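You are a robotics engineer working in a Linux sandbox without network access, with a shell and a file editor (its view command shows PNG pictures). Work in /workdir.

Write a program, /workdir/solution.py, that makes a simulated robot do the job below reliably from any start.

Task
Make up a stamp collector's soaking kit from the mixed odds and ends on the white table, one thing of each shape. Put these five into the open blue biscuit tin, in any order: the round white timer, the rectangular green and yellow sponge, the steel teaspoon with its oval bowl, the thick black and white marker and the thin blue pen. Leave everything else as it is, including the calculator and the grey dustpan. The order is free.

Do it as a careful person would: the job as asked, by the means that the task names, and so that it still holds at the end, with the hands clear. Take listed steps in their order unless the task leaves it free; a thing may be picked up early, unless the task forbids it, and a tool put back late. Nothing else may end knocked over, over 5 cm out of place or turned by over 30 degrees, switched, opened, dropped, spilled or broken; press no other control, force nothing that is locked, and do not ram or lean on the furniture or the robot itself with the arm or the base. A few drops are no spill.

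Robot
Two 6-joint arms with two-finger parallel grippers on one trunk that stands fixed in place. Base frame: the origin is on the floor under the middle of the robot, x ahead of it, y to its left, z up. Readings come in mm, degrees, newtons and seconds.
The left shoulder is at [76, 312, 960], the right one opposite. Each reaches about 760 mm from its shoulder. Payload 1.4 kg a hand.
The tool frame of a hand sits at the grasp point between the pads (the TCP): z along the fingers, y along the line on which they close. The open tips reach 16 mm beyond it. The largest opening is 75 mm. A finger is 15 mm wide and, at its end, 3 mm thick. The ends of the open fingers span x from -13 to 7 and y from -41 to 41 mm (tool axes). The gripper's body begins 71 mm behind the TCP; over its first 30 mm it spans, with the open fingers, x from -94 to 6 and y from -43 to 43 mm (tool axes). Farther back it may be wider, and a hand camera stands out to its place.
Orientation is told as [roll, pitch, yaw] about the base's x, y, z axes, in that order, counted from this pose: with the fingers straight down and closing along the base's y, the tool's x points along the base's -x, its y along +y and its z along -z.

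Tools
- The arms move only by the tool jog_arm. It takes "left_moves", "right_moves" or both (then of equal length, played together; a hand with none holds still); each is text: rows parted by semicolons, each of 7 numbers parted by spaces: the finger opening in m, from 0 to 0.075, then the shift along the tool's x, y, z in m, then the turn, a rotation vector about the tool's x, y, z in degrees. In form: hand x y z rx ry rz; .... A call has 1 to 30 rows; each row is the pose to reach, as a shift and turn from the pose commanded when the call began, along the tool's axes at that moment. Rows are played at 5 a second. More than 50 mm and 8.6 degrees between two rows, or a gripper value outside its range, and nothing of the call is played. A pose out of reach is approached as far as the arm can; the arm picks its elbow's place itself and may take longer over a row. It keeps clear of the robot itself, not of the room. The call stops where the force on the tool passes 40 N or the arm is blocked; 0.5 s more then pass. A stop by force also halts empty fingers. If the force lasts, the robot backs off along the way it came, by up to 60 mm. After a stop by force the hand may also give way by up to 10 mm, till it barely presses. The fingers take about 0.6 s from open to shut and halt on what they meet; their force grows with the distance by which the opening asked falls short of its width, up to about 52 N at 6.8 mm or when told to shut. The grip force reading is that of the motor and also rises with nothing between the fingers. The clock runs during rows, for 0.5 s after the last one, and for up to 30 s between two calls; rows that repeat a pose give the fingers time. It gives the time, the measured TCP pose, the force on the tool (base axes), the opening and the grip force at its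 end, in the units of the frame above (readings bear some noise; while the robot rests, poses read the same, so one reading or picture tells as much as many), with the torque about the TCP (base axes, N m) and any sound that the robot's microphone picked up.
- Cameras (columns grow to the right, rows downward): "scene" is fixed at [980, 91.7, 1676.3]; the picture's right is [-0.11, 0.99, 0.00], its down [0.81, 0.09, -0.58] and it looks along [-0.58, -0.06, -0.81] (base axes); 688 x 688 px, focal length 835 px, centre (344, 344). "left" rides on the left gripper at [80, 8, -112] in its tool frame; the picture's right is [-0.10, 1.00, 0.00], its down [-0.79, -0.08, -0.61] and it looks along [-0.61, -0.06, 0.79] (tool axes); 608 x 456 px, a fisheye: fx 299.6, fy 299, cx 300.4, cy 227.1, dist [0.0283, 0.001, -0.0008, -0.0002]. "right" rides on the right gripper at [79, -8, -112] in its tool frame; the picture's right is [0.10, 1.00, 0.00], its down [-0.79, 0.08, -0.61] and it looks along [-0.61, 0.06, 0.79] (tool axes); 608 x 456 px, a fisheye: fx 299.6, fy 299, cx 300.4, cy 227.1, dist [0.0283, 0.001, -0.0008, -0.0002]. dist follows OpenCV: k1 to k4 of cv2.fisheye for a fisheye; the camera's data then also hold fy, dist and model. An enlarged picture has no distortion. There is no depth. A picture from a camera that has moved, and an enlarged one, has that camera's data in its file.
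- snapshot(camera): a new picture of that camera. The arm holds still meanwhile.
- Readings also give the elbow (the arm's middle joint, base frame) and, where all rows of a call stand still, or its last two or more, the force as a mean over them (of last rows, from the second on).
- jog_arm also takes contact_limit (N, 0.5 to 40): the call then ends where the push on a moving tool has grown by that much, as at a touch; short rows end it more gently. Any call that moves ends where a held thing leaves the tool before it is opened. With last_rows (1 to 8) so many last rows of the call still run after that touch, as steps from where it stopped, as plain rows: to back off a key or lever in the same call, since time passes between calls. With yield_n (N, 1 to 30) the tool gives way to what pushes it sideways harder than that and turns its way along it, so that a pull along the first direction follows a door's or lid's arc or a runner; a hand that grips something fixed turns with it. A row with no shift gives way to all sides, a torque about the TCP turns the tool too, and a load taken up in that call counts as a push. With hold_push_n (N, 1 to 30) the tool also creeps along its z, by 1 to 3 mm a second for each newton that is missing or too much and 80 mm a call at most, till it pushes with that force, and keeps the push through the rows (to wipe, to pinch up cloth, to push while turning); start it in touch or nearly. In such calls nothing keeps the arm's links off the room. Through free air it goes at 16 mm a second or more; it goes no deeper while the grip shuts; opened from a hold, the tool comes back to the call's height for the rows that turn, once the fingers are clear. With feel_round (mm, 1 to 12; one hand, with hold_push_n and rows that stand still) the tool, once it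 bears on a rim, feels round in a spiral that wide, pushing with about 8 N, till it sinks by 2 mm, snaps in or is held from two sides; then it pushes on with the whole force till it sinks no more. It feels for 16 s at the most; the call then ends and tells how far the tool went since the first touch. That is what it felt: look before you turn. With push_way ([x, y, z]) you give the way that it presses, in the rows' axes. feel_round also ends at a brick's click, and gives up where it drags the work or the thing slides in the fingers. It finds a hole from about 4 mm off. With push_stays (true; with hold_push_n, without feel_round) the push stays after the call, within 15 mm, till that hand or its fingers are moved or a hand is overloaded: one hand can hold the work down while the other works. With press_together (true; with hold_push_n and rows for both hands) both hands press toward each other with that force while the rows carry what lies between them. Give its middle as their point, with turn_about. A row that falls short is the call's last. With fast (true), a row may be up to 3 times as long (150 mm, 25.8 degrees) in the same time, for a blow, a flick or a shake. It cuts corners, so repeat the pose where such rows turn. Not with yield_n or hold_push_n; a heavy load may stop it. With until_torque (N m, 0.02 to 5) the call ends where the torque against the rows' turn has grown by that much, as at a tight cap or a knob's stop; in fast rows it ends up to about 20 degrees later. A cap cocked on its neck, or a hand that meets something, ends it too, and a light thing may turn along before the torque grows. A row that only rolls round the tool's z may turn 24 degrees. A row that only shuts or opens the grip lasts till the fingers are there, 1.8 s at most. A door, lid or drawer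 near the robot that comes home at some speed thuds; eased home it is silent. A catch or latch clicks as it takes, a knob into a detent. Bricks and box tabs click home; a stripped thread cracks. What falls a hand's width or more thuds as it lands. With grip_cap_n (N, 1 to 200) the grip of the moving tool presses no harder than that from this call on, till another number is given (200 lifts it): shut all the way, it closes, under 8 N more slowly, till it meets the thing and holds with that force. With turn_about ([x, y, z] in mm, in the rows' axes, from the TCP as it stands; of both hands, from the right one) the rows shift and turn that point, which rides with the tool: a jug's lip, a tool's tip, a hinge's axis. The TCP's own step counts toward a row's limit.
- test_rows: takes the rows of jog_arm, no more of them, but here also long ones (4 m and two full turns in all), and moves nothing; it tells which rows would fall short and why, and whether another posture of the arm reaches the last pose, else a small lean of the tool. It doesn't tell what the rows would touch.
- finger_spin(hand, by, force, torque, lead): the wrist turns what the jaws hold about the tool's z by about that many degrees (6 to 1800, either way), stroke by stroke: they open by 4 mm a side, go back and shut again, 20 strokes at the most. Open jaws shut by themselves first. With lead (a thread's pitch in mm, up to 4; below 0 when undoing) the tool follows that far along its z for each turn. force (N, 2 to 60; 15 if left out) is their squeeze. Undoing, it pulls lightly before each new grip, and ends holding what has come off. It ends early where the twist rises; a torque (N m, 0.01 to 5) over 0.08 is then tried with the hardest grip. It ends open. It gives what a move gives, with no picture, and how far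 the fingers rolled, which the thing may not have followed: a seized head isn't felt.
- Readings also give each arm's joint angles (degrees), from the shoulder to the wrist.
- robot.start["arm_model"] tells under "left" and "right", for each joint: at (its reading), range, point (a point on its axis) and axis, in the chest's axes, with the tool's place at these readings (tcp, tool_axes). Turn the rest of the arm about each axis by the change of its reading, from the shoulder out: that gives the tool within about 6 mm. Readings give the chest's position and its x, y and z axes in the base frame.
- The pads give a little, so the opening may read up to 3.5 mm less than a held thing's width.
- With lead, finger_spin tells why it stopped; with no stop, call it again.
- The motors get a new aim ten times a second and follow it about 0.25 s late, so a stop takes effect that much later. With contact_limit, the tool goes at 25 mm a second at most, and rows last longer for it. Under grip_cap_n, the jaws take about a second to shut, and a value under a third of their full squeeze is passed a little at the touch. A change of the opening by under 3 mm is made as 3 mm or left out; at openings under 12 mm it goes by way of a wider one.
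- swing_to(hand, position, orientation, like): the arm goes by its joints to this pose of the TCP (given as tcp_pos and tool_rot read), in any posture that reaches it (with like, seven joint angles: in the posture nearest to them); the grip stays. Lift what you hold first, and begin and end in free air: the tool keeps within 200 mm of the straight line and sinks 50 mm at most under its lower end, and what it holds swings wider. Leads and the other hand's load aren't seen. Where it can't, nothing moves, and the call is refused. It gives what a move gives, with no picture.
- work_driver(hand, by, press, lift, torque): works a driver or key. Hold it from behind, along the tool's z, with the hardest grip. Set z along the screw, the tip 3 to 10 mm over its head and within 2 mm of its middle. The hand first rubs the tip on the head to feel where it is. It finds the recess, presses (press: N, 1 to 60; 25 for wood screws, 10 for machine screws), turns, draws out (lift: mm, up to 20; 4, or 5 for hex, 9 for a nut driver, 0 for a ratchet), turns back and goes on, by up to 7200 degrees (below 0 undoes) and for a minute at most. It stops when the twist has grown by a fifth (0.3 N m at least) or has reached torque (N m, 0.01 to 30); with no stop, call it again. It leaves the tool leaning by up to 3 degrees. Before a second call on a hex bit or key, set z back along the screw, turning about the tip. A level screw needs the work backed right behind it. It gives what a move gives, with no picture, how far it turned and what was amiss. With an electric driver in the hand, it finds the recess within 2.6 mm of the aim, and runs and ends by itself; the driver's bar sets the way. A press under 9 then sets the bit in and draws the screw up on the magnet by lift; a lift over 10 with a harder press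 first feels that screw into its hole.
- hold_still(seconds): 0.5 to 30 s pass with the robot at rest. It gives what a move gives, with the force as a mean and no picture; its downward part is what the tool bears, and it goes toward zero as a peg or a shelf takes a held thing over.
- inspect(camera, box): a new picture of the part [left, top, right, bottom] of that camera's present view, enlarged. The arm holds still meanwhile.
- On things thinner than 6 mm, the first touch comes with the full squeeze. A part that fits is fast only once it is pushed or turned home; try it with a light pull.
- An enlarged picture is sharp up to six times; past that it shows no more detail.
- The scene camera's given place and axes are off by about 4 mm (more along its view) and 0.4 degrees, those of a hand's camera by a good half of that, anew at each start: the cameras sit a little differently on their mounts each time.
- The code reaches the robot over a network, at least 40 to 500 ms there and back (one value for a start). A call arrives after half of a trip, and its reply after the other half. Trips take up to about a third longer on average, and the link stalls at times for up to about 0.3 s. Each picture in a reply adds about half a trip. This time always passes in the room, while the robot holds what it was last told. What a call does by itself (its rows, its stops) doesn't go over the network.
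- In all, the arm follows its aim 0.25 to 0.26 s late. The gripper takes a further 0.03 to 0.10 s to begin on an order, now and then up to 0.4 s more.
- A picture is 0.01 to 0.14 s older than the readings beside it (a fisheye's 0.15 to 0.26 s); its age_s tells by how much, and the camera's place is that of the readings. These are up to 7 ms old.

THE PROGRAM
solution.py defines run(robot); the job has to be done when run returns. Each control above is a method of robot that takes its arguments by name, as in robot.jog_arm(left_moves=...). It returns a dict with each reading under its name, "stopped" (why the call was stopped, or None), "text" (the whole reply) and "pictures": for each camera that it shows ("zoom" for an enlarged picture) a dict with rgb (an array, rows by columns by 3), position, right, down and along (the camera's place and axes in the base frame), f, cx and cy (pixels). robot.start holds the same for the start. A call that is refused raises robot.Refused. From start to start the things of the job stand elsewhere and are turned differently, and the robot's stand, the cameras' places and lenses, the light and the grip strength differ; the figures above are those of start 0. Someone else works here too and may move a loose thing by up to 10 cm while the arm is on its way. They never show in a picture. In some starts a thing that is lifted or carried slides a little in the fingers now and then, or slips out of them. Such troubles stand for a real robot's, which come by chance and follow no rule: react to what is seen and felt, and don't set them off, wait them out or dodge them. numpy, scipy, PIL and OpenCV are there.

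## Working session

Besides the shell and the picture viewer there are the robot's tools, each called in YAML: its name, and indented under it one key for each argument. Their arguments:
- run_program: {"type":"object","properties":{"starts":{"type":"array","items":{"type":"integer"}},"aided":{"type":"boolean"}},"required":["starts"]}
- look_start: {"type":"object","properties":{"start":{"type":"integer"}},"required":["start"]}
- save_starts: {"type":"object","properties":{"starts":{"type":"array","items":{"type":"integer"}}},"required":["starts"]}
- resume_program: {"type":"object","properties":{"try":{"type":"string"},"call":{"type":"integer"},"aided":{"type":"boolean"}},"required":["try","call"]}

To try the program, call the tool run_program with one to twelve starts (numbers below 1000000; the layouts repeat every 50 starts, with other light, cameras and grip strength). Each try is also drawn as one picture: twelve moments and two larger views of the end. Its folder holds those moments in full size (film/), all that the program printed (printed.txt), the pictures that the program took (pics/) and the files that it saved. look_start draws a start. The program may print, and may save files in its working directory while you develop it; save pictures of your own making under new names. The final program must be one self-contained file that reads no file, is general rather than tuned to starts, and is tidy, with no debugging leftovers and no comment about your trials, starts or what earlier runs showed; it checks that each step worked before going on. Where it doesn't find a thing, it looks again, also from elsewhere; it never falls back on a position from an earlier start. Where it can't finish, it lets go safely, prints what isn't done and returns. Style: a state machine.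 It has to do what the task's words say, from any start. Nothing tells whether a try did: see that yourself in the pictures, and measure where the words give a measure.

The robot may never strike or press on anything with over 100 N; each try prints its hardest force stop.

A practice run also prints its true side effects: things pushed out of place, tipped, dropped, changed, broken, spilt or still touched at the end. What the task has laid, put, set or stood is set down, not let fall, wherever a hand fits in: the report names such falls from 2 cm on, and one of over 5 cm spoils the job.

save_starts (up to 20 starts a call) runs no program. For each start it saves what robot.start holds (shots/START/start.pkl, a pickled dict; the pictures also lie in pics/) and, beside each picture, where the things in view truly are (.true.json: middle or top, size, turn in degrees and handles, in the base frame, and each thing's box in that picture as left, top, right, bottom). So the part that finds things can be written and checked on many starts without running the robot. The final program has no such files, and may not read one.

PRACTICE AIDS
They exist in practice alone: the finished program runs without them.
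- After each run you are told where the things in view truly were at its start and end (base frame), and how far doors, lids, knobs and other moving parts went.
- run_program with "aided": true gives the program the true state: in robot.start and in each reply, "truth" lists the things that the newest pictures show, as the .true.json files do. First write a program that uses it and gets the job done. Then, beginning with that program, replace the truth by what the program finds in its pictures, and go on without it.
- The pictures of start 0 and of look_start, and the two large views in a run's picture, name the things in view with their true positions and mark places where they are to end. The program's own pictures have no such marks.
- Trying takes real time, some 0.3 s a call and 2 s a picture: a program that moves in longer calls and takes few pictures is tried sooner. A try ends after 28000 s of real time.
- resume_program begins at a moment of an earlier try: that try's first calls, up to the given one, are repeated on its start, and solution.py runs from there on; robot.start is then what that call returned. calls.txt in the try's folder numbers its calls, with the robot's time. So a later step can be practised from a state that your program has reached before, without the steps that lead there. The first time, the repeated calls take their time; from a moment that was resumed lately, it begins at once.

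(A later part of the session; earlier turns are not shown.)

```bash
cd /workdir && cut -c1-220 runs/032_start117/out.txt | head -70
```

```text
[4] CHOOSE teaspoon
   grip marker left cost 13.7 RELAY xyz [642. 209. 773.] post [ 46. -15. -83.] slack 120 bank 44 open 29 standoff 32
[5] APPROACH marker
   look#0 left -bisc0.28/0.3 +mark0.86/1.0 -dust0.38/0.7 err [ 3.5  3.  -2.6  4.8 -7.  -6.3] TRUE tin [605.0, -100.0, 792.0]
[10] AIM marker
   lower 7/0 -> left -1.2 lat(tool) [-0.8 -0.2  0.1] rot [ 0.5  0.1 -0.3] F [2.9, -1.8, 1.7] at [621. 220. 821.]
   look#1 left -bisc0.26/0.2 +mark0.73/1.0 +dust0.59/0.7 err [  5.1   0.7  -1.7   0.9 -10.3  -8. ] TRUE tin [605.0, -100.0, 792.0]
   look#2 left +time0.94/0.3 +mark0.64/0.9 +dust0.60/0.8 err [  4.9   0.5  -1.9   2.  -11.   -7.8] TRUE tin [605.0, -100.0, 792.0]
[14] REACH_IN marker
   lower 2/8 6/8 3/5 4/4 4/4 4/2 -> left -2.3 lat(tool) [-0.1 -0.8 -0.8] rot [ 0.4  0.  -0.1] F [-1.0, 0.5, 2.0] at [619. 220. 799.]
   lower 9/7 -1/2 8/6 0/1 2/2 -> left 0.2 lat(tool) [ 0.3 -0.1 -0.2] rot [-0.  -0.1 -0. ] F [-3.7, 0.6, 1.2] at [641. 209. 779.]
   fingers 21 -> 21.4 force 0.0 moved [ 0.6 -0.8  0.6]
   lower 4/3 1/2 1/2 -> left -10.3 lat(tool) [-1.8  5.1  6.1] rot [ 0.  -0.   0.1] F [-5.8, 0.4, 2.6] at [649. 204. 774.]
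   fingers 0.0 -> 14.7 force 28.3 moved [ 0.3 -0.2  0.2]
[32] LIFT marker
   held [ 0.2 -0.4  1.2  4.   0.6  3.4] match 0.74 shown 0.65 n 9 gap 14.7
   look#3 left +time0.92/0.4 +dust0.63/0.7 err [  5.1   0.8  -2.    1.3 -10.   -7. ] TRUE tin [605.0, -100.0, 792.0]
[34] CARRY marker
   held [ 0.  -0.7  0.2 -0.1 -0.1  2.2] match 0.82 shown 0.64 n 9 gap 14.7
   look#4 left +bisc0.83/0.6 +time0.86/0.7 err [ 3.1 -0.4 -2.8  5.7 -8.7 -5.8] TRUE tin [605.0, -100.0, 792.0]
   place cost 2.8 fall 0 RELAY xyz [392.  60. 773.] post [  6. -20. -72.] slack 134
[39] SET_DOWN marker
   lower 11/11 6/6 3/4 4/4 1/4 0/4 -> left 0.9 lat(tool) [ 0.7  0.5 -0.3] rot [-0.2  0.1  0.1] F [-3.3, 1.1, 4.1] at [393.  61. 774.]
   fingers 30 -> 29.8 force 0.0 moved [-2.5  1.2 -6.6]
   fingers 75.0 -> 74.9 force 0.1 moved [ 1.1 -0.7 -0.5]
[47] VERIFY marker
   fingers 75.0 -> 74.9 force 0.1 moved [-0.  -0.1  0. ]
   look#5 left +bisc0.89/0.5 +time0.74/0.4 +mark0.95/1.0 err [ 2.9 -0.4 -3.   5.2 -9.6 -6.5] TRUE tin [605.0, -100.0, 792.0]
cpu 4 s, calls 51
```

```bash
cd /workdir && ./build.sh && wc -l src/*.py solution.py && cat build.sh && cat src/h_job.py
```

```text
    92 src/a_geom.py
    81 src/b_shapes.py
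   251 src/c_vision.py
    97 src/d_body.py
   301 src/e_world.py
   243 src/f_plan.py
   192 src/g_arm.py
   342 src/h_job.py
  1689 solution.py
  3288 total
#!/bin/bash
cd /workdir; cat src/[a-z]_*.py > solution.py
[ "$1" = final ] || cat debug.py >> solution.py
python3 -c "import ast;ast.parse(open('solution.py').read())"


# ---------------------------------------------------------------- the job

FAILURES_PER_THING, FAILURES_IN_ALL, INSPECTIONS = 8, 30, 3
DETOUR = 7.0  # the cost of taking a thing out of its turn
LOWEST_EYE = TABLE + 105  # from lower down, a hand's camera sees flat things too much from the side
# Where a hand looks from in a search: its side, then the wrist's bearing and distance from the shoulder.
LOOKOUTS = (("right", 28, 290), ("right", 20, 450), ("right", -15, 360), ("left", -20, 420), ("left", -42, 300),
            ("right", 48, 380), ("left", 0, 330))


class State(Enum):
    SURVEY = auto()
    CHOOSE = auto()
    SEARCH = auto()
    APPROACH = auto()
    AIM = auto()
    REACH_IN = auto()
    GRIP = auto()
    LIFT = auto()
    CARRY = auto()
    SET_DOWN = auto()
    SHED = auto()
    VERIFY = auto()
    RECOVER = auto()
    INSPECT = auto()
    GIVE_UP = auto()
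    REPORT = auto()
    DONE = auto()


class Goal(Enum):
    """Where a held thing is to be laid."""
    TIN = auto()
    RELAY = auto()
    BACK = auto()


class Job:
    """The state machine. Each state is the method of its name, which gives the next state."""

    def __init__(self, robot):
        self.robot, self.world = robot, World()
        self.scene = SceneCamera(robot, self.world)
        self.arms = {side: Arm(robot, side, self.world) for side in SHOULDERS}
        self.arm, self.thing = self.arms["right"], KIT[0]
        self.chosen_grip = self.place = self.hover_height = None
        self.goals = []  # the goals left to try for the thing in hand, the next one first
        self.hard_to_see = set()  # the things that the hand's camera has missed from close by
        self.failures, self.relays, self.inspections = Counter(), Counter(), 0

    def run(self):
        state = State.SURVEY
        while state is not State.DONE:
            try:
                state = getattr(self, state.name.lower())()
            except (Trouble, self.robot.Refused) as trouble:
                print(f"{state.name.lower()}, {self.thing.name}: {trouble}")
                self.failures[self.thing] += 1
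                if state is State.GIVE_UP:
                    state = State.REPORT
                else:
                    state = State.RECOVER if self.failures.total() < FAILURES_IN_ALL else State.GIVE_UP

    # -- helpers

    @property
    def form(self):
        return self.world.form[self.thing]

    def unknown(self):
        return [thing for thing in SHAPES if thing not in self.world.at]

    def lost(self):
        """The things that might have fallen into the tin."""
        return self.world.touched.intersection(self.unknown())

    def take_arm(self, side):
        for other in self.arms.values():
            if other.side != side:
                other.park()
        self.arm = self.arms[side]

    def park_arms(self):
        for arm in self.arms.values():
            arm.park()

    def go_to_lookout(self, side, azimuth, distance):
        self.take_arm(side)
        self.arm.travel(tool_in(side, np.array([azimuth, distance, 130.0, 28, 0, 0])))

    def check_load(self):
        if not self.arm.holds(self.form):
            raise Trouble(f"not held: the fingers stand at {self.arm.gap:.0f} mm")

    def come_down(self, tool, overrun, tolerance):
        left_over = self.arm.lower(tool, overrun)
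        if left_over > tolerance:
            raise Trouble(f"the hand met something {left_over:.0f} mm early")

    def place_for_load(self):
        goal, arm = self.goals[0], self.arm
        if goal is Goal.BACK:
            return Place(0.0, self.chosen_grip.tool, self.chosen_grip.tool @ arm.held, 0.0)
        return plan_place(self.world, arm.side, self.thing, arm.held, goal is Goal.TIN)

    # -- states

    def survey(self):
        """Finds the things in the pictures of the start."""
        pictures = self.robot.start["pictures"]
        self.scene.look([thing for thing in SHAPES if thing is not SPOON], picture=pictures["scene"])
        for side in ("right", "left"):
            self.arms[side].look(self.unknown(), picture=pictures[side])
        return State.CHOOSE

    def choose(self):
        """Picks the next thing, the hand and the grip. A thing that is hard to grip waits for those around it."""
        pending = [thing for thing in KIT if not self.world.packed(thing) and self.failures[thing] < FAILURES_PER_THING]
        if not pending:
            return State.INSPECT
        pending.sort(key=lambda thing: (thing is TIMER, self.failures[thing] // 4))
        self.thing = pending[0]
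        if self.thing not in self.world.at or TIN not in self.world.at:
            return State.SEARCH
        best, best_cost = None, np.inf
        for thing in pending:
            detour = DETOUR * (thing is not pending[0])
            if thing in self.world.at and detour < best_cost:
                tin_allowed = thing is not TIMER or len(pending) == 1  # it would be in the hand's way there
                move = plan_move(self.world, thing, tin_allowed, self.relays[thing] <= self.failures[thing])
                if move and move.grip.cost + detour < best_cost:
                    self.thing, best, best_cost = thing, move, move.grip.cost + detour
        if best is None:
            del self.world.at[self.thing]
            raise Trouble("no way to grip it and to lay it down")
        self.chosen_grip = best.grip
        self.goals = [Goal.TIN, Goal.TIN] * best.to_tin + [Goal.RELAY, Goal.RELAY, Goal.BACK]
        self.take_arm(best.grip.side)
        return State.APPROACH

    def search(self):
        """Looks for the thing and the tin with the fixed camera, then with the hands from one place after another."""
        def found_by(camera):
            camera.look(self.unknown(), self.lost())
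            return self.thing in self.world.at and TIN in self.world.at

        self.park_arms()
        if found_by(self.scene):
            return State.CHOOSE
        for lookout in LOOKOUTS:
            self.go_to_lookout(*lookout)
            if found_by(self.arm):
                return State.CHOOSE
        self.failures[self.thing] += 2
        raise Trouble("not found")

    def approach(self):
        """Hovers over the thing until the hand's own picture puts it right under the grip."""
        arm, thing = self.arm, self.thing
        for _ in range(4):
            hover = arm.hover_over(self.chosen_grip.entry, 26.0 + 20 * min(self.failures[thing], 2))
            arm.travel(shifted(hover, max(LOWEST_EYE - (hover @ arm.mount)[2, 3], 0.0) * UP))
            if thing not in arm.look([thing]):
                del self.world.at[thing]
                raise Trouble("not where it was")
            before = self.chosen_grip
            alike = [grip for grip in grips(self.world, arm.side, thing) if np.allclose(grip.held, before.held)]
            if not alike:
                return State.CHOOSE
            self.chosen_grip = min(alike, key=lambda grip: grip.cost + separation(grip.tool, before.tool)[1] / 8)
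            if self.chosen_grip.cost > before.cost + 4:
                return State.CHOOSE
            aside, turned = separation(arm.tool, self.chosen_grip.entry)
            if aside < 22 and turned < 8:
                return State.AIM
        raise Trouble("the hand doesn't settle over it")

    def aim(self):
        """Comes down until the fingertips are just above the thing, and centres them on it by another picture."""
        arm, thing, form = self.arm, self.thing, self.form
        self.hover_height = arm.tool[2, 3]
        self.world.touched.add(thing)
        arm.opening = self.chosen_grip.opening
        headroom = (form.size[2] + 9 - HANDLING[form].tips) * UP
        self.come_down(shifted(self.chosen_grip.entry, headroom), 0.0, 9.0)
        for _ in range(3):
            before = self.world.at[thing]
            if thing not in arm.look([thing]) and thing not in self.hard_to_see:
                self.hard_to_see.add(thing)
                raise Trouble("lost sight of it")
            aside, turned = separation(before, self.world.at[thing])
            if self.form is not form or aside > 20 or (form.period and turned > 10):
                raise Trouble("it has moved")
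            tool = shifted(self.chosen_grip.tool, (self.world.at[thing] - before)[:3, 3] * [1, 1, 0])
            self.chosen_grip = self.chosen_grip._replace(tool=tool)
            entry = self.chosen_grip.entry
            if abs((arm.tool - entry)[:2, 3] @ entry[:2, 1]) < (arm.opening - HANDLING[form].width) / 6:
                break
            arm.glide(shifted(entry, headroom), 5.0)
        return State.REACH_IN if self.chosen_grip.standoff else State.GRIP

    def reach_in(self):
        """Takes a thing out of a corner: the fingers go in lengthwise, deeper as they narrow, and come out the same way."""
        arm, grip, handling = self.arm, self.chosen_grip, HANDLING[self.form]
        back = -grip.tool[:3, 2]
        self.come_down(shifted(grip.entry, 6 * UP), 0.0, 9.0)
        arm.lower(shifted(grip.tool, 6 * UP), 0.0, back)
        arm.set_fingers(handling.width + 4)
        arm.lower(arm.tool, 10.0, back)
        self.world.take_away(self.thing)
        self.world.loosen(PAN, JOSTLED)
        arm.set_fingers(0.0, grip_cap_n=handling.force)
        outside = shifted(arm.tool, grip.standoff * back)
        for _ in range(2):
            arm.glide(outside, 7.0)
        return State.LIFT

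    def grip(self):
        """Comes down around the thing and shuts the fingers."""
        arm, grip, handling = self.arm, self.chosen_grip, HANDLING[self.form]
        lower_finger = (grip.opening - handling.width) / 2 * abs(grip.tool[2, 1])
        self.come_down(grip.tool, 0.0 if handling.tips else 4.0, 9.0 + lower_finger)
        if lower_finger > handling.tips + 2:  # it has met the ground early, and rises as the fingers close
            arm.set_fingers(handling.width + 9)
            arm.glide(shifted(grip.tool, -3 * UP))
        self.world.take_away(self.thing)
        arm.set_fingers(0.0, grip_cap_n=handling.force)
        return State.LIFT

    def lift(self):
        """Lifts the thing and looks how it lies in the hand."""
        arm = self.arm
        self.check_load()
        arm.load, arm.held = self.form, self.chosen_grip.held
        arm.rise(self.hover_height)
        self.check_load()
        arm.look()
        return State.CARRY

    def carry(self):
        """Hovers over the place until the hand's own picture puts it right under the thing."""
        arm, checked = self.arm, False
        for _ in range(5):
            self.place = self.place_for_load()
            if not np.isfinite(self.place.cost):
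                raise Trouble("no place for it")
            aside, turned = separation(arm.tool, self.place.tool)
            if checked and aside < 25 and turned < 15:
                return State.SET_DOWN
            arm.travel(arm.hover_over(self.place.tool, 24.0))
            self.check_load()
            needed = {TIN} if self.goals[0] is Goal.TIN else set()
            checked = needed <= arm.look(needed)
            if not checked:
                self.scene.look(needed)
        raise Trouble("the hand doesn't settle over its place")

    def set_down(self):
        """Lowers the thing until it rests, and lets go."""
        arm, place = self.arm, self.place
        self.hover_height = arm.tool[2, 3]
        last_try = self.goals.count(self.goals[0]) == 1
        tolerance = np.clip(HIGHEST_FALL - place.fall, 4, np.inf if last_try else 10)
        self.come_down(place.tool, 7.0 if place.fall < 3 else 0.0, tolerance)
        self.check_load()
        at = arm.tool @ arm.held
        arm.let_go(self.form)
        if self.goals[0] is Goal.RELAY:  # a finger that brushed it on the way up could set it rolling
            arm.set_fingers(FULL_OPENING)
        self.world.put(self.thing, flat_pose(*at[:2, 3], place.at[2, 3], yaw_of(at)), JUST_LAID)
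        return State.SHED if self.thing is SPONGE else State.VERIFY

    def shed(self):
        """Lifts the fingertips just clear of a soft thing. If it has caught on one of them, it is lowered again."""
        arm, low = self.arm, self.arm.tool
        top = self.place.at[2, 3] + self.form.size[2]
        rise = top + 24 - arm.tip_height
        if self.goals[0] is Goal.TIN:  # the camera has to see over the rim
            rise = max(rise, TABLE + TIN.size[2] + 18 - (low @ arm.mount)[2, 3])
        for _ in range(5):
            arm.ease_up(low[2, 3] + rise)
            if not self.world.hangs(arm.shot(), self.thing, arm.tip_height + PAD[2] - top):
                return State.VERIFY
            arm.lower(low, 0.0)
        raise Trouble("it hangs on a finger")

    def verify(self):
        """Draws back and looks whether the thing lies where it was laid. If it isn't in the tin, it is sought outside."""
        self.arm.withdraw(self.hover_height)
        if self.goals[0] is not Goal.TIN:
            self.relays[self.thing] += 1
            self.arm.look([self.thing])
        elif self.thing not in self.arm.look(in_tin=self.world.contents()):
            self.scene.look([self.thing])
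        return State.CHOOSE

    def recover(self):
        """Goes on to the next goal with a thing that is still held; else draws back and looks for it."""
        arm, thing = self.arm, self.thing
        arm.set_fingers(arm.opening)
        if arm.load and arm.holds(arm.load):
            self.goals.pop(0)
            return State.CARRY if self.goals else State.GIVE_UP
        arm.let_go(self.form)
        arm.withdraw(TABLE + 140)
        self.world.loosen(PAN, JOSTLED)
        if thing not in self.world.at or not self.world.packed(thing):
            arm.look([thing], self.world.touched & {thing})
        return State.CHOOSE

    def inspect(self):
        """Takes the hands away and makes sure that nothing of the kit lies outside the tin."""
        packed = self.world.contents()
        self.go_to_lookout(*LOOKOUTS[0])
        self.arm.look(KIT)
        self.park_arms()
        self.scene.look((TIN, *KIT), self.lost())
        self.inspections += 1
        strayed = not set(packed) <= set(self.world.contents())
        return State.CHOOSE if strayed and self.inspections < INSPECTIONS else State.REPORT

    def give_up(self):
        """Lowers what is still held onto whatever is below it, and takes the hands away."""
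        arm = self.arm
        if arm.load:
            lowest = apply(arm.tool, arm.points())[:, 2].min()
            arm.lower(shifted(arm.tool, (TABLE - lowest) * UP), 22.0)
        arm.let_go(self.form)
        arm.withdraw(TABLE + 140)
        self.park_arms()
        return State.REPORT

    def report(self):
        missing = [thing.name for thing in KIT if not self.world.packed(thing)]
        print("Not in the tin: " + ", ".join(missing) if missing else "All five things are in the tin.")
        return State.DONE


def run(robot):
    Job(robot).run()
```

```bash
cd /workdir && cat src/g_arm.py
```

```text
# ---------------------------------------------------------------- moving an arm

PARKED = {"left": np.array([40.0, 300, 230, 10, 0, 0]), "right": np.array([-40.0, 300, 230, 10, 0, 0])}
ROWS_PER_CALL = 24
UNSEEN_CLUTTER = 25.0
STICKING = 26.0    # the most that joint friction swallows of a move
LIGHT_TOUCH = 5.0  # how far the command may lie beyond what the hand touches
HELD_SPREAD = np.array([1.0, 4, 1.5, 1.5, 1, 1.5])
SWINGS = (-10, 10, -20, 20, -32, 32, -45, 45)


class Trouble(Exception):
    """A step didn't work."""


class Arm:
    """One arm with its gripper and camera. Moves are counted from where it is read to be, so its lag cancels."""

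    def __init__(self, robot, side, world):
        self.robot, self.side, self.world = robot, side, world
        self.opening = FULL_OPENING
        self.load, self.held = None, None  # the form of the thing in the hand, and its pose in tool axes
        self.parked = side == "left"
        self.note(robot.start)
        view = View(robot.start["pictures"][side])
        self.told_mount = inverse(self.reading) @ view.camera
        self.mount = shifted(self.told_mount, -finger_offset(view.seen_from(self.told_mount), self.gap))

    def note(self, reply):
        self.reading = pose(turn("xyz", reply[f"{self.side}_tool_rot"]) @ FINGERS_DOWN, reply[f"{self.side}_tcp_pos"])
        self.gap = reply[f"{self.side}_finger_gap"]

    @property
    def tool(self):
        return self.world.corrected(self.side, self.reading)

    @property
    def tip_height(self):
        return apply(self.tool, fingertips(self.gap))[:, 2].min()

    def points(self):
        """Points on the hand and on what it holds, with room for that to slide down, in tool axes."""
        hand = hand_points(max(self.gap, self.opening))
        if not self.load:
            return hand
        return np.vstack([hand, apply(self.held, underside(self.load) - self.load.size[2] / 4 * UP)])

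    # -- seeing

    def shot(self, box=None, white=None, picture=None):
        """A picture in tool axes, with the hand masked out. The pose of the held thing is measured in it."""
        view = View(picture or take_picture(self.robot, self.side, box), white)
        self.reading = view.camera @ inverse(self.told_mount)
        view = view.seen_from(self.mount)
        for part in hand_bodies(self.gap):
            view.block(part)
        if self.load:
            self.find_load(view)
            view.block(self.load.points(self.held))
        return Shot(self.side, view, self.reading, self.mount, self.shot)

    def look(self, on_table=(), in_tin=(), picture=None):
        return self.world.observe(self.shot(picture=picture), on_table, in_tin)

    def find_load(self, view):
        """Measures how the held thing lies. It may have slid down, or swung about the pads."""
        about_pads, unmoved = shifted(self.held, -PAD), shifted(np.eye(4), PAD)
        shape = self.load.moved(about_pads)
        guesses = [shifted(unmoved, -slide * self.held[:3, 2]) for slide in range(7, shape.size[2] - 15, 7)]
        guesses += [pose(turn("y", swing), PAD) for swing in SWINGS if shape.period]
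        still, *moved = (fit(view, shape, guess, HELD_SPREAD) for guess in (unmoved, *guesses))
        best = max(moved, key=lambda sighting: sighting.merit)
        best = best if best.merit > still.merit + 0.1 else still
        if best.beats(shape.sure):
            self.held = best.pose @ about_pads

    # -- moving

    def play(self, path, **options):
        """Plays a chain of readings that begins with the present one."""
        self.parked = False
        for first in range(0, len(path) - 1, ROWS_PER_CALL):
            steps = inverse(path[first]) @ path[first + 1:first + 1 + ROWS_PER_CALL]
            rows = np.c_[np.full(len(steps), self.opening / 1000), steps[:, :3, 3] / 1000,
                         Rotation.from_matrix(steps[:, :3, :3]).as_rotvec(degrees=True)]
            text = ";".join(" ".join(f"{value:.5f}" for value in row) for row in rows)
            reply = self.robot.jog_arm(**{f"{self.side}_moves": text}, **options)
            self.note(reply)
            if reply["stopped"]:
                raise Trouble(f"the {self.side} arm was stopped: {reply['stopped']}")

    def follow(self, postures, step):
        """Goes through postures in rows of about a step's length, drawing in those that are out of reach."""
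        for _ in range(3):
            postures[:, 1] -= np.clip(3 - slack(self.side, tool_in(self.side, postures)), 0, 15) * (postures[:, 1] > 350)
        postures = np.vstack([posture(self.side, self.reading), postures])
        tools = tool_in(self.side, postures)
        turns = np.degrees(Rotation.from_matrix((inverse(tools[:-1]) @ tools[1:])[:, :3, :3]).magnitude())
        turns = np.maximum(turns, abs(np.diff(postures[:, [0, 3, 4, 5]], axis=0)).max(1))
        lengths = np.linalg.norm(np.diff(tools[:, :3, 3], axis=0), axis=1)
        run = np.r_[0, np.cumsum(np.maximum(lengths / step, turns / 6.5) + 1e-6)]
        rows = np.linspace(0, run[-1], int(run[-1]) + 2)
        self.play(tool_in(self.side, np.stack([np.interp(rows, run, column) for column in postures.T], 1)))
        self.world.loosen(self.side, ERROR_PER_ROW * np.sqrt(run[-1] * step / 30))

    def posture_for(self, tool):
        return posture(self.side, self.world.as_read(self.side, tool))

    def glide(self, tool, step=20.0):
        self.follow(self.posture_for(tool)[None], step)

    def rise(self, height):
        """Straight up until the TCP is at a height."""
        goal = shifted(self.tool, (height - self.tool[2, 3]) * UP)
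        for _ in range(4):
            if self.tool[2, 3] < height - 6:
                self.glide(goal)

    def travel(self, goal):
        """Goes to a pose, over all that lies between."""
        relief = Relief(self.world, (self.tool[:3, 3] + goal[:3, 3]) / 2, 600.0, 3.0)
        postures = np.linspace(posture(self.side, self.reading), self.posture_for(goal), 25)
        points = apply(self.world.corrected(self.side, tool_in(self.side, postures)), self.points())
        ground = TABLE + UNSEEN_CLUTTER * (np.linalg.norm(goal[:2, 3] - self.tool[:2, 3]) > 70)
        lifts = np.maximum(np.maximum(relief.heights(points, 18), ground) + 22 - points[..., 2], 0).max(-1)
        lifts = np.max([np.pad(lifts, 2)[i:i + len(lifts)] for i in range(5)], axis=0)
        self.rise(self.tool[2, 3] + lifts[0])
        postures[:, 2] += lifts
        postures[0] = posture(self.side, self.reading)
        self.follow(postures[1:], 28.0 if self.load else 38.0)
        for _ in range(3):
            miss = twist_between(self.tool, goal)
            if np.linalg.norm(miss[3:]) > 9 or np.linalg.norm(miss[:3]) > 3:
                self.glide(goal)

    def hover_over(self, tool, clearance):
        """The pose above another from which the hand can come straight down to it."""
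        relief = Relief(self.world, tool[:3, 3], 300.0, 2.0)
        points = apply(tool, self.points())
        lift = (np.maximum(relief.heights(points, 22), TABLE) - points[..., 2]).max()
        return shifted(tool, (max(lift, 0.0) + clearance) * UP)

    def lower(self, goal, overrun, up=UP):
        """Comes down to a pose in steps, and by overrun beyond it, until it touches. Gives its height above the pose."""
        def height():
            return (self.tool - goal)[:3, 3] @ up

        start, missing = height(), 0.0
        if np.linalg.norm((self.tool - goal)[:3, 3] - start * up) > 5:
            self.glide(shifted(goal, start * up))
            start = height()
        for _ in range(24):
            before = height()
            if before < 1.0 - overrun:
                break
            step = min(max(before / 2.5, 4.0), 16.0, max(before + overrun, 2.0))
            self.glide(shifted(goal, (before - step) * up), 10.0)
            gained = before - height()
            missing = missing + step - max(gained, 0.0) if gained < 0.5 * step else 0.0
            moving = start - height() > 4.0
            if missing > (np.clip(2 * before, LIGHT_TOUCH, STICKING) if moving else STICKING):
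                break
        if missing > 2 * LIGHT_TOUCH:
            self.glide(shifted(self.tool, (missing - LIGHT_TOUCH) * up))
        return height()

    def holds(self, form):
        least, most = HANDLING[form].gaps
        return least < self.gap < most

    def set_fingers(self, opening, **options):
        self.opening = opening
        self.play(np.array([self.reading] * 3), **options)

    def let_go(self, form):
        """Opens the fingers no wider than is needed."""
        self.load = None
        self.set_fingers(min(max(HANDLING[form].release, self.gap + 10, self.opening), FULL_OPENING))

    def ease_up(self, height):
        """Rises, slowly at first so that nothing comes along."""
        self.glide(shifted(self.tool, np.clip(height - self.tool[2, 3], 0, 40) * UP), 7.0)
        self.rise(height)

    def withdraw(self, height):
        self.ease_up(height)
        self.set_fingers(FULL_OPENING)

    def park(self):
        if not self.parked:
            self.travel(self.world.corrected(self.side, tool_in(self.side, PARKED[self.side])))
            self.parked = True
```

```bash
cd /workdir && cat src/a_geom.py src/b_shapes.py src/d_body.py
```

```text
"""Puts the timer, sponge, teaspoon, marker and pen into the biscuit tin.

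Lengths are in mm and angles in degrees, unless a name says otherwise. A pose is a 4 x 4 matrix.
"""
from collections import Counter, namedtuple
from copy import copy
from dataclasses import dataclass, replace
from enum import Enum, auto

import cv2
import numpy as np
from scipy.spatial.transform import Rotation

TABLE = 750.0
UP = np.array([0.0, 0.0, 1.0])
FINGERS_DOWN = np.diag([-1.0, 1.0, -1.0])
WORK_AREA = np.array([[230.0, -570.0], [820.0, 440.0]])


# ---------------------------------------------------------------- geometry

def unit(v):
    return v / np.maximum(np.linalg.norm(v, axis=-1, keepdims=True), 1e-9)


def pose(rotation, position):
    """One pose, or a stack of them."""
    out = np.zeros(np.broadcast_shapes(np.shape(rotation)[:-2], np.shape(position)[:-1]) + (4, 4))
    out[..., :3, :3], out[..., :3, 3], out[..., 3, 3] = rotation, position, 1.0
    return out


def turn(axes, angles):
    return Rotation.from_euler(axes, angles, degrees=True).as_matrix()


def flat_pose(x, y, z, yaw):
    return pose(turn("z", yaw), np.stack(np.broadcast_arrays(x, y, z), -1))


def inverse(p):
    back = np.swapaxes(p[..., :3, :3], -1, -2)
    return pose(back, -(back @ p[..., :3, 3:])[..., 0])


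def yaw_of(p):
    return np.degrees(np.arctan2(p[..., 1, 0], p[..., 0, 0]))


def apply(p, points):
    return points @ np.swapaxes(p[..., :3, :3], -1, -2) + p[..., None, :3, 3]


def shifted(p, shift):
    return pose(p[..., :3, :3], p[..., :3, 3] + shift)


def nudged(p, twist):
    """The pose turned about its own origin (twist[:3]) and shifted (twist[3:]), in base axes."""
    rotation = Rotation.from_rotvec(twist[..., :3], degrees=True).as_matrix()
    return pose(rotation @ p[..., :3, :3], p[..., :3, 3] + twist[..., 3:])


def twist_between(a, b):
    return np.r_[Rotation.from_matrix(b[:3, :3] @ a[:3, :3].T).as_rotvec(degrees=True), b[:3, 3] - a[:3, 3]]


def separation(a, b):
    """How far two poses lie apart in plan view, and by what angle they differ."""
    twist = twist_between(a, b)
    return np.linalg.norm(twist[3:5]), np.linalg.norm(twist[:3])


def grid(*axes):
    return np.stack(np.meshgrid(*axes, indexing="ij"), -1).reshape(-1, len(axes)).astype(float)


def wire(corners, spacing):
    """Points along a chain of corners."""
    run = np.r_[0, np.cumsum(np.linalg.norm(np.diff(corners, axis=0), axis=1))]
    along = np.linspace(0, run[-1], int(run[-1] / spacing) + 2)
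    return np.stack([np.interp(along, run, column) for column in np.transpose(corners)], 1)


def wrapped(angle, period=360.0):
    return (angle + period / 2) % period - period / 2


def ramp(value, low, high):
    return np.clip((value - low) / (high - low), 0.0, 1.0)


# ---------------------------------------------------------------- what the things look like

Part = namedtuple("Part", "points cue weight")


def lathe(*rings, stretch=1.0, at=0.0):
    """Rings (radius, height) about z."""
    a = np.linspace(0, 2 * np.pi, 60, endpoint=False)
    return np.vstack([np.c_[at + stretch * r * np.cos(a), r * np.sin(a), np.full_like(a, z)] for r, z in rings])


def rod(height, *rings):
    """Rings (place along x, radius) about a level axis."""
    a = np.linspace(0, 2 * np.pi, 20, endpoint=False)
    return np.vstack([np.c_[np.full_like(a, x), r * np.cos(a), height + r * np.sin(a)] for x, r in rings])


def slab(length, width, corner, bottom, top):
    rings = lathe((corner, bottom), (corner, top))
    return rings + np.sign(rings + 1e-9) * [length / 2 - corner, width / 2 - corner, 0]


def mirrored(*corners):
    return np.array([(x, side * y, z) for x, y, z in corners for side in (-1.0, 1.0)])


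@dataclass(frozen=True, eq=False)
class Shape:
    """Convex coloured parts about the middle of the footprint, x along the length."""
    name: str
    parts: tuple
    size: tuple
    period: float  # the turn about z after which it looks the same; 0 for round things
    sure: float    # the least match that counts as having seen it

    def points(self, at):
        return apply(at, np.vstack([part.points for part in self.parts]))

    def moved(self, by):
        return replace(self, parts=tuple(part._replace(points=apply(by, part.points)) for part in self.parts))

    def tipped(self, axis, angle, period, weights, sure):
        """The same thing lying another way up."""
        tip = pose(turn(axis, angle), np.zeros(3))
        low, high = self.points(tip).min(0), self.points(tip).max(0)
        parts = self.moved(shifted(tip, -np.r_[(low[:2] + high[:2]) / 2, low[2]])).parts
        parts = tuple(part._replace(weight=weight) for part, weight in zip(parts, weights))
        return Shape(self.name, parts, tuple(np.round(high - low).astype(int)), period, sure)


TIN = Shape("biscuit tin", (
    Part(lathe((96.9, 83.7)), "mouth", 1.0),
    Part(lathe((97.4, 0.8), (97, 82.7)), "blue", 1.0)), (196, 196, 85), 0, 0.45)
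TIMER = Shape("timer", (
    Part(lathe((31, 35.2), (31, 46), (30.6, 52), (28.5, 56), (20, 61)), "light", 1.0),
    Part(lathe((30.7, 0), (30.7, 33)), "grey", 0.25)), (62, 62, 61), 0, 0.7)
SPONGE = Shape("sponge", (
    Part(slab(93.5, 63, 7, 24.6, 30.5), "green", 1.0),
    Part(slab(93.5, 63.5, 7, 1, 24), "yellow", 0.3)), (92, 62, 31), 180, 0.5)
MARKER = Shape("marker", (
    Part(rod(8.5, (19, 8.8), (64, 8.8), (67.3, 7.5)), "dark", 1.0),
    Part(rod(8.5, (-59, 8), (19, 8)), "light", 0.7),
    Part(rod(8.5, (-67.2, 7.6), (-59, 8.2)), "dark", 0.5)), (135, 18, 18), 360, 0.6)
PEN = Shape("pen", (
    Part(rod(5, (-61.8, 3.5), (-58, 4.8), (19.4, 4.8)), "blue", 1.0),
    Part(rod(5, (19.4, 4.5), (52.7, 4.5)), "dark", 0.7)), (142, 10, 10), 360, 0.55)
SPOON = Shape("teaspoon", (
    Part(lathe((14.1, 10.5), (7, 2), stretch=1.62, at=46), "steel", 1.0),
    Part(mirrored((-70, 1.5, 2), (-67, 3.9, 2), (-58, 4.3, 3.3), (21, 1.6, 11.5)), "steel", 1.0)), (140, 29, 14), 360, 0.58)
PAN = Shape("dustpan", (
    Part(mirrored((-152.6, 121.5, 1), (10, 120, 45), (61.3, 122, 45), (60.3, 122, 0)), "tray", 1.0),
    Part(mirrored((64, 10.7, 36), (64, 10.7, 50), (182, 10.7, 44), (182, 10.7, 57)), "tray", 0.3)), (380, 245, 64), 360, 0.42)
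FUNNEL = Shape("jar with funnel", (
    Part(lathe((43, 141), (38, 112)), "teal", 1.0),), (124, 124, 145), 0, 0.35)

SPONGE_ON_EDGE = SPONGE.tipped("x", 90, 360, (0.5, 1.0), 0.55)
SPONGE_UPSIDE_DOWN = SPONGE.tipped("x", 180, 180, (0.3, 1.0), 0.55)
TIMER_ON_SIDE = TIMER.tipped("y", 90, 360, (1.0, 0.6), 0.8)
OTHER_FORMS = {SPONGE: (SPONGE_ON_EDGE, SPONGE_UPSIDE_DOWN), TIMER: (TIMER_ON_SIDE,)}


# ---------------------------------------------------------------- the hand's form, in tool axes

# Cuts through a finger from its tip to its root: z, the x of its slanted edge, its thickness.
FINGER = np.array([(15.6, -5.3, 2.9), (4, -16.2, 4.9), (-12, -26.8, 7.9), (-25, -35.2, 13.5),
                   (-35, -41.3, 17.6), (-45, -62, 21.9), (-55, -96, 25), (-68, -96, 25)])
FINGER_BACK = 6.1
FULL_OPENING = 75.0
PAD = np.array([0.0, 0.0, 8.0])
WRIST = np.array([[-44.0, 0.0, -166.5]])
MOTOR = grid((-72, -16), (-30, 30), (-190, -84))


def finger_edge(gap, side, slanted, outer):
    """One of the four long edges of a finger, from its tip to its root."""
    z, edge, thickness = FINGER.T
    return np.c_[np.where(slanted, edge, FINGER_BACK), side * (gap / 2 + outer * thickness), z]


def finger_edges(gap, side):
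    return np.array([finger_edge(gap, side, slanted, outer) for slanted in (0, 1) for outer in (0, 1)])


def fingertips(gap):
    return np.vstack([finger_edges(gap, side)[:, 0] for side in (-1, 1)])


def hand_bodies(gap):
    """The convex parts of a hand that its own camera sees."""
    pieces = [finger_edges(gap, side)[:, i:i + 2].reshape(-1, 3) for side in (-1, 1) for i in range(len(FINGER) - 1)]
    cuts = np.linspace(-1, 1, 6) * max(gap / 2 + 25, 45)
    return pieces + [grid((-96, 7), cuts[i:i + 2], (-84, -63)) for i in range(5)] + [MOTOR]


def hand_points(gap):
    """Points on the edges by which a hand could touch something, and on the line between its fingertips."""
    fingers = [wire(edge, 6.0) for side in (-1, 1) for edge in finger_edges(gap, side)]
    fingers.append(wire(np.array([(0, -gap / 2, FINGER[0, 0]), (0, gap / 2, FINGER[0, 0])]), 3.0))
    rims = [wire(np.array([(-94, -43, z), (7, -43, z), (7, 43, z), (-94, 43, z), (-94, -43, z)]), 9.0) for z in (-62, -84)]
    stalk = grid(range(-16, 75, 9), (-14, 14), (-113,))
    camera = grid((70, 80, 90, 101), (-23, 0, 23), (-135, -120, -104))
    return np.vstack(fingers + rims + [stalk, camera, MOTOR, lathe((70, 0))[::4] + WRIST])


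def finger_offset(view, gap):
    """How far the fingers lie from where a view in tool axes expects them."""
    points, normals = [], []
    for side in (-1, 1):
        corners = np.vstack([finger_edge(gap, side, 0, 1)[6::-1], finger_edge(gap, side, 0, 0)[:1],
                             finger_edge(gap, side, 1, 0)[:5]])
        steps = np.repeat(np.diff(corners, axis=0), 4, axis=0)
        points.append(np.repeat(corners[:-1], 4, axis=0) + steps * (np.arange(len(steps))[:, None] % 4 + 0.5) / 4)
        normals.append(side * unit(np.cross(points[-1] - view.eye, steps)))
    points, normals, offset = np.vstack(points), np.vstack(normals), np.zeros(3)
    for reach in (7.0, 6.0, 4.0, 3.0, 2.0, 1.5):
        gaps, strength, seen = edges(view, Outline(Part(None, "finger", 1.0), points + offset, normals), reach)
        weights = ramp(strength, 0.3, 0.6) * seen / (1 + (3 * gaps / reach) ** 2)
        offset += np.linalg.solve(normals.T * weights @ normals + 0.06 * np.eye(3), normals.T * weights @ gaps - 0.06 * offset)
    return offset


# ---------------------------------------------------------------- the arms' reach

SHOULDERS = {"left": np.array([60.0, 300.0, 960.0]), "right": np.array([60.0, -300.0, 960.0])}
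SHOULDER_OFFSET, UPPER_ARM, FOREARM, WRIST_LINK = 20.0, 264.0, 252.0, 73.7


def bearing(side, point):
    return np.degrees(np.arctan2(point[..., 1] - SHOULDERS[side][1], point[..., 0] - SHOULDERS[side][0]))


def posture(side, tool):
    """The wrist's bearing, distance and height from the shoulder, then the hand's tilt, side lean and roll."""
    wrist = apply(tool, WRIST)[..., 0, :]
    azimuth, offset = bearing(side, wrist), wrist - SHOULDERS[side]
    angles = Rotation.from_matrix(turn("z", -azimuth) @ tool[..., :3, :3] @ FINGERS_DOWN).as_euler("YXZ", degrees=True)
    place = np.stack([azimuth, np.hypot(offset[..., 0], offset[..., 1]), offset[..., 2]], -1)
    return np.concatenate([place, angles * [-1, 1, 1]], -1)


def tool_in(side, postures):
    azimuth, distance, height = np.moveaxis(postures[..., :3], -1, 0)
    around = turn("z", azimuth)
    rotation = around @ turn("YXZ", postures[..., 3:] * [-1, 1, 1]) @ FINGERS_DOWN
    wrist = SHOULDERS[side] + distance[..., None] * around[..., 0] + height[..., None] * UP
    return pose(rotation, wrist - rotation @ WRIST[0])


def slack(side, tool):
    """Roughly how many mm a pose lies inside the arm's reach and joint ranges."""
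    _, distance, height, tilt, lean, roll = np.moveaxis(posture(side, tool), -1, 0)
    out = distance - SHOULDER_OFFSET - WRIST_LINK * np.sin(np.radians(tilt))
    up = height + WRIST_LINK * np.cos(np.radians(tilt))
    span = np.hypot(out, up)
    bend = np.arccos(np.clip((FOREARM ** 2 + span ** 2 - UPPER_ARM ** 2) / (2 * FOREARM * span), -1, 1))
    wrist_angle = 76 + np.degrees(np.arctan2(up, out) - bend) - tilt
    return np.min([UPPER_ARM + FOREARM - 4 - span, out - 150,
                   3 * (87 - wrist_angle), 3 * (80 - abs(lean)), 3 * (116 - abs(roll))], axis=0)
```

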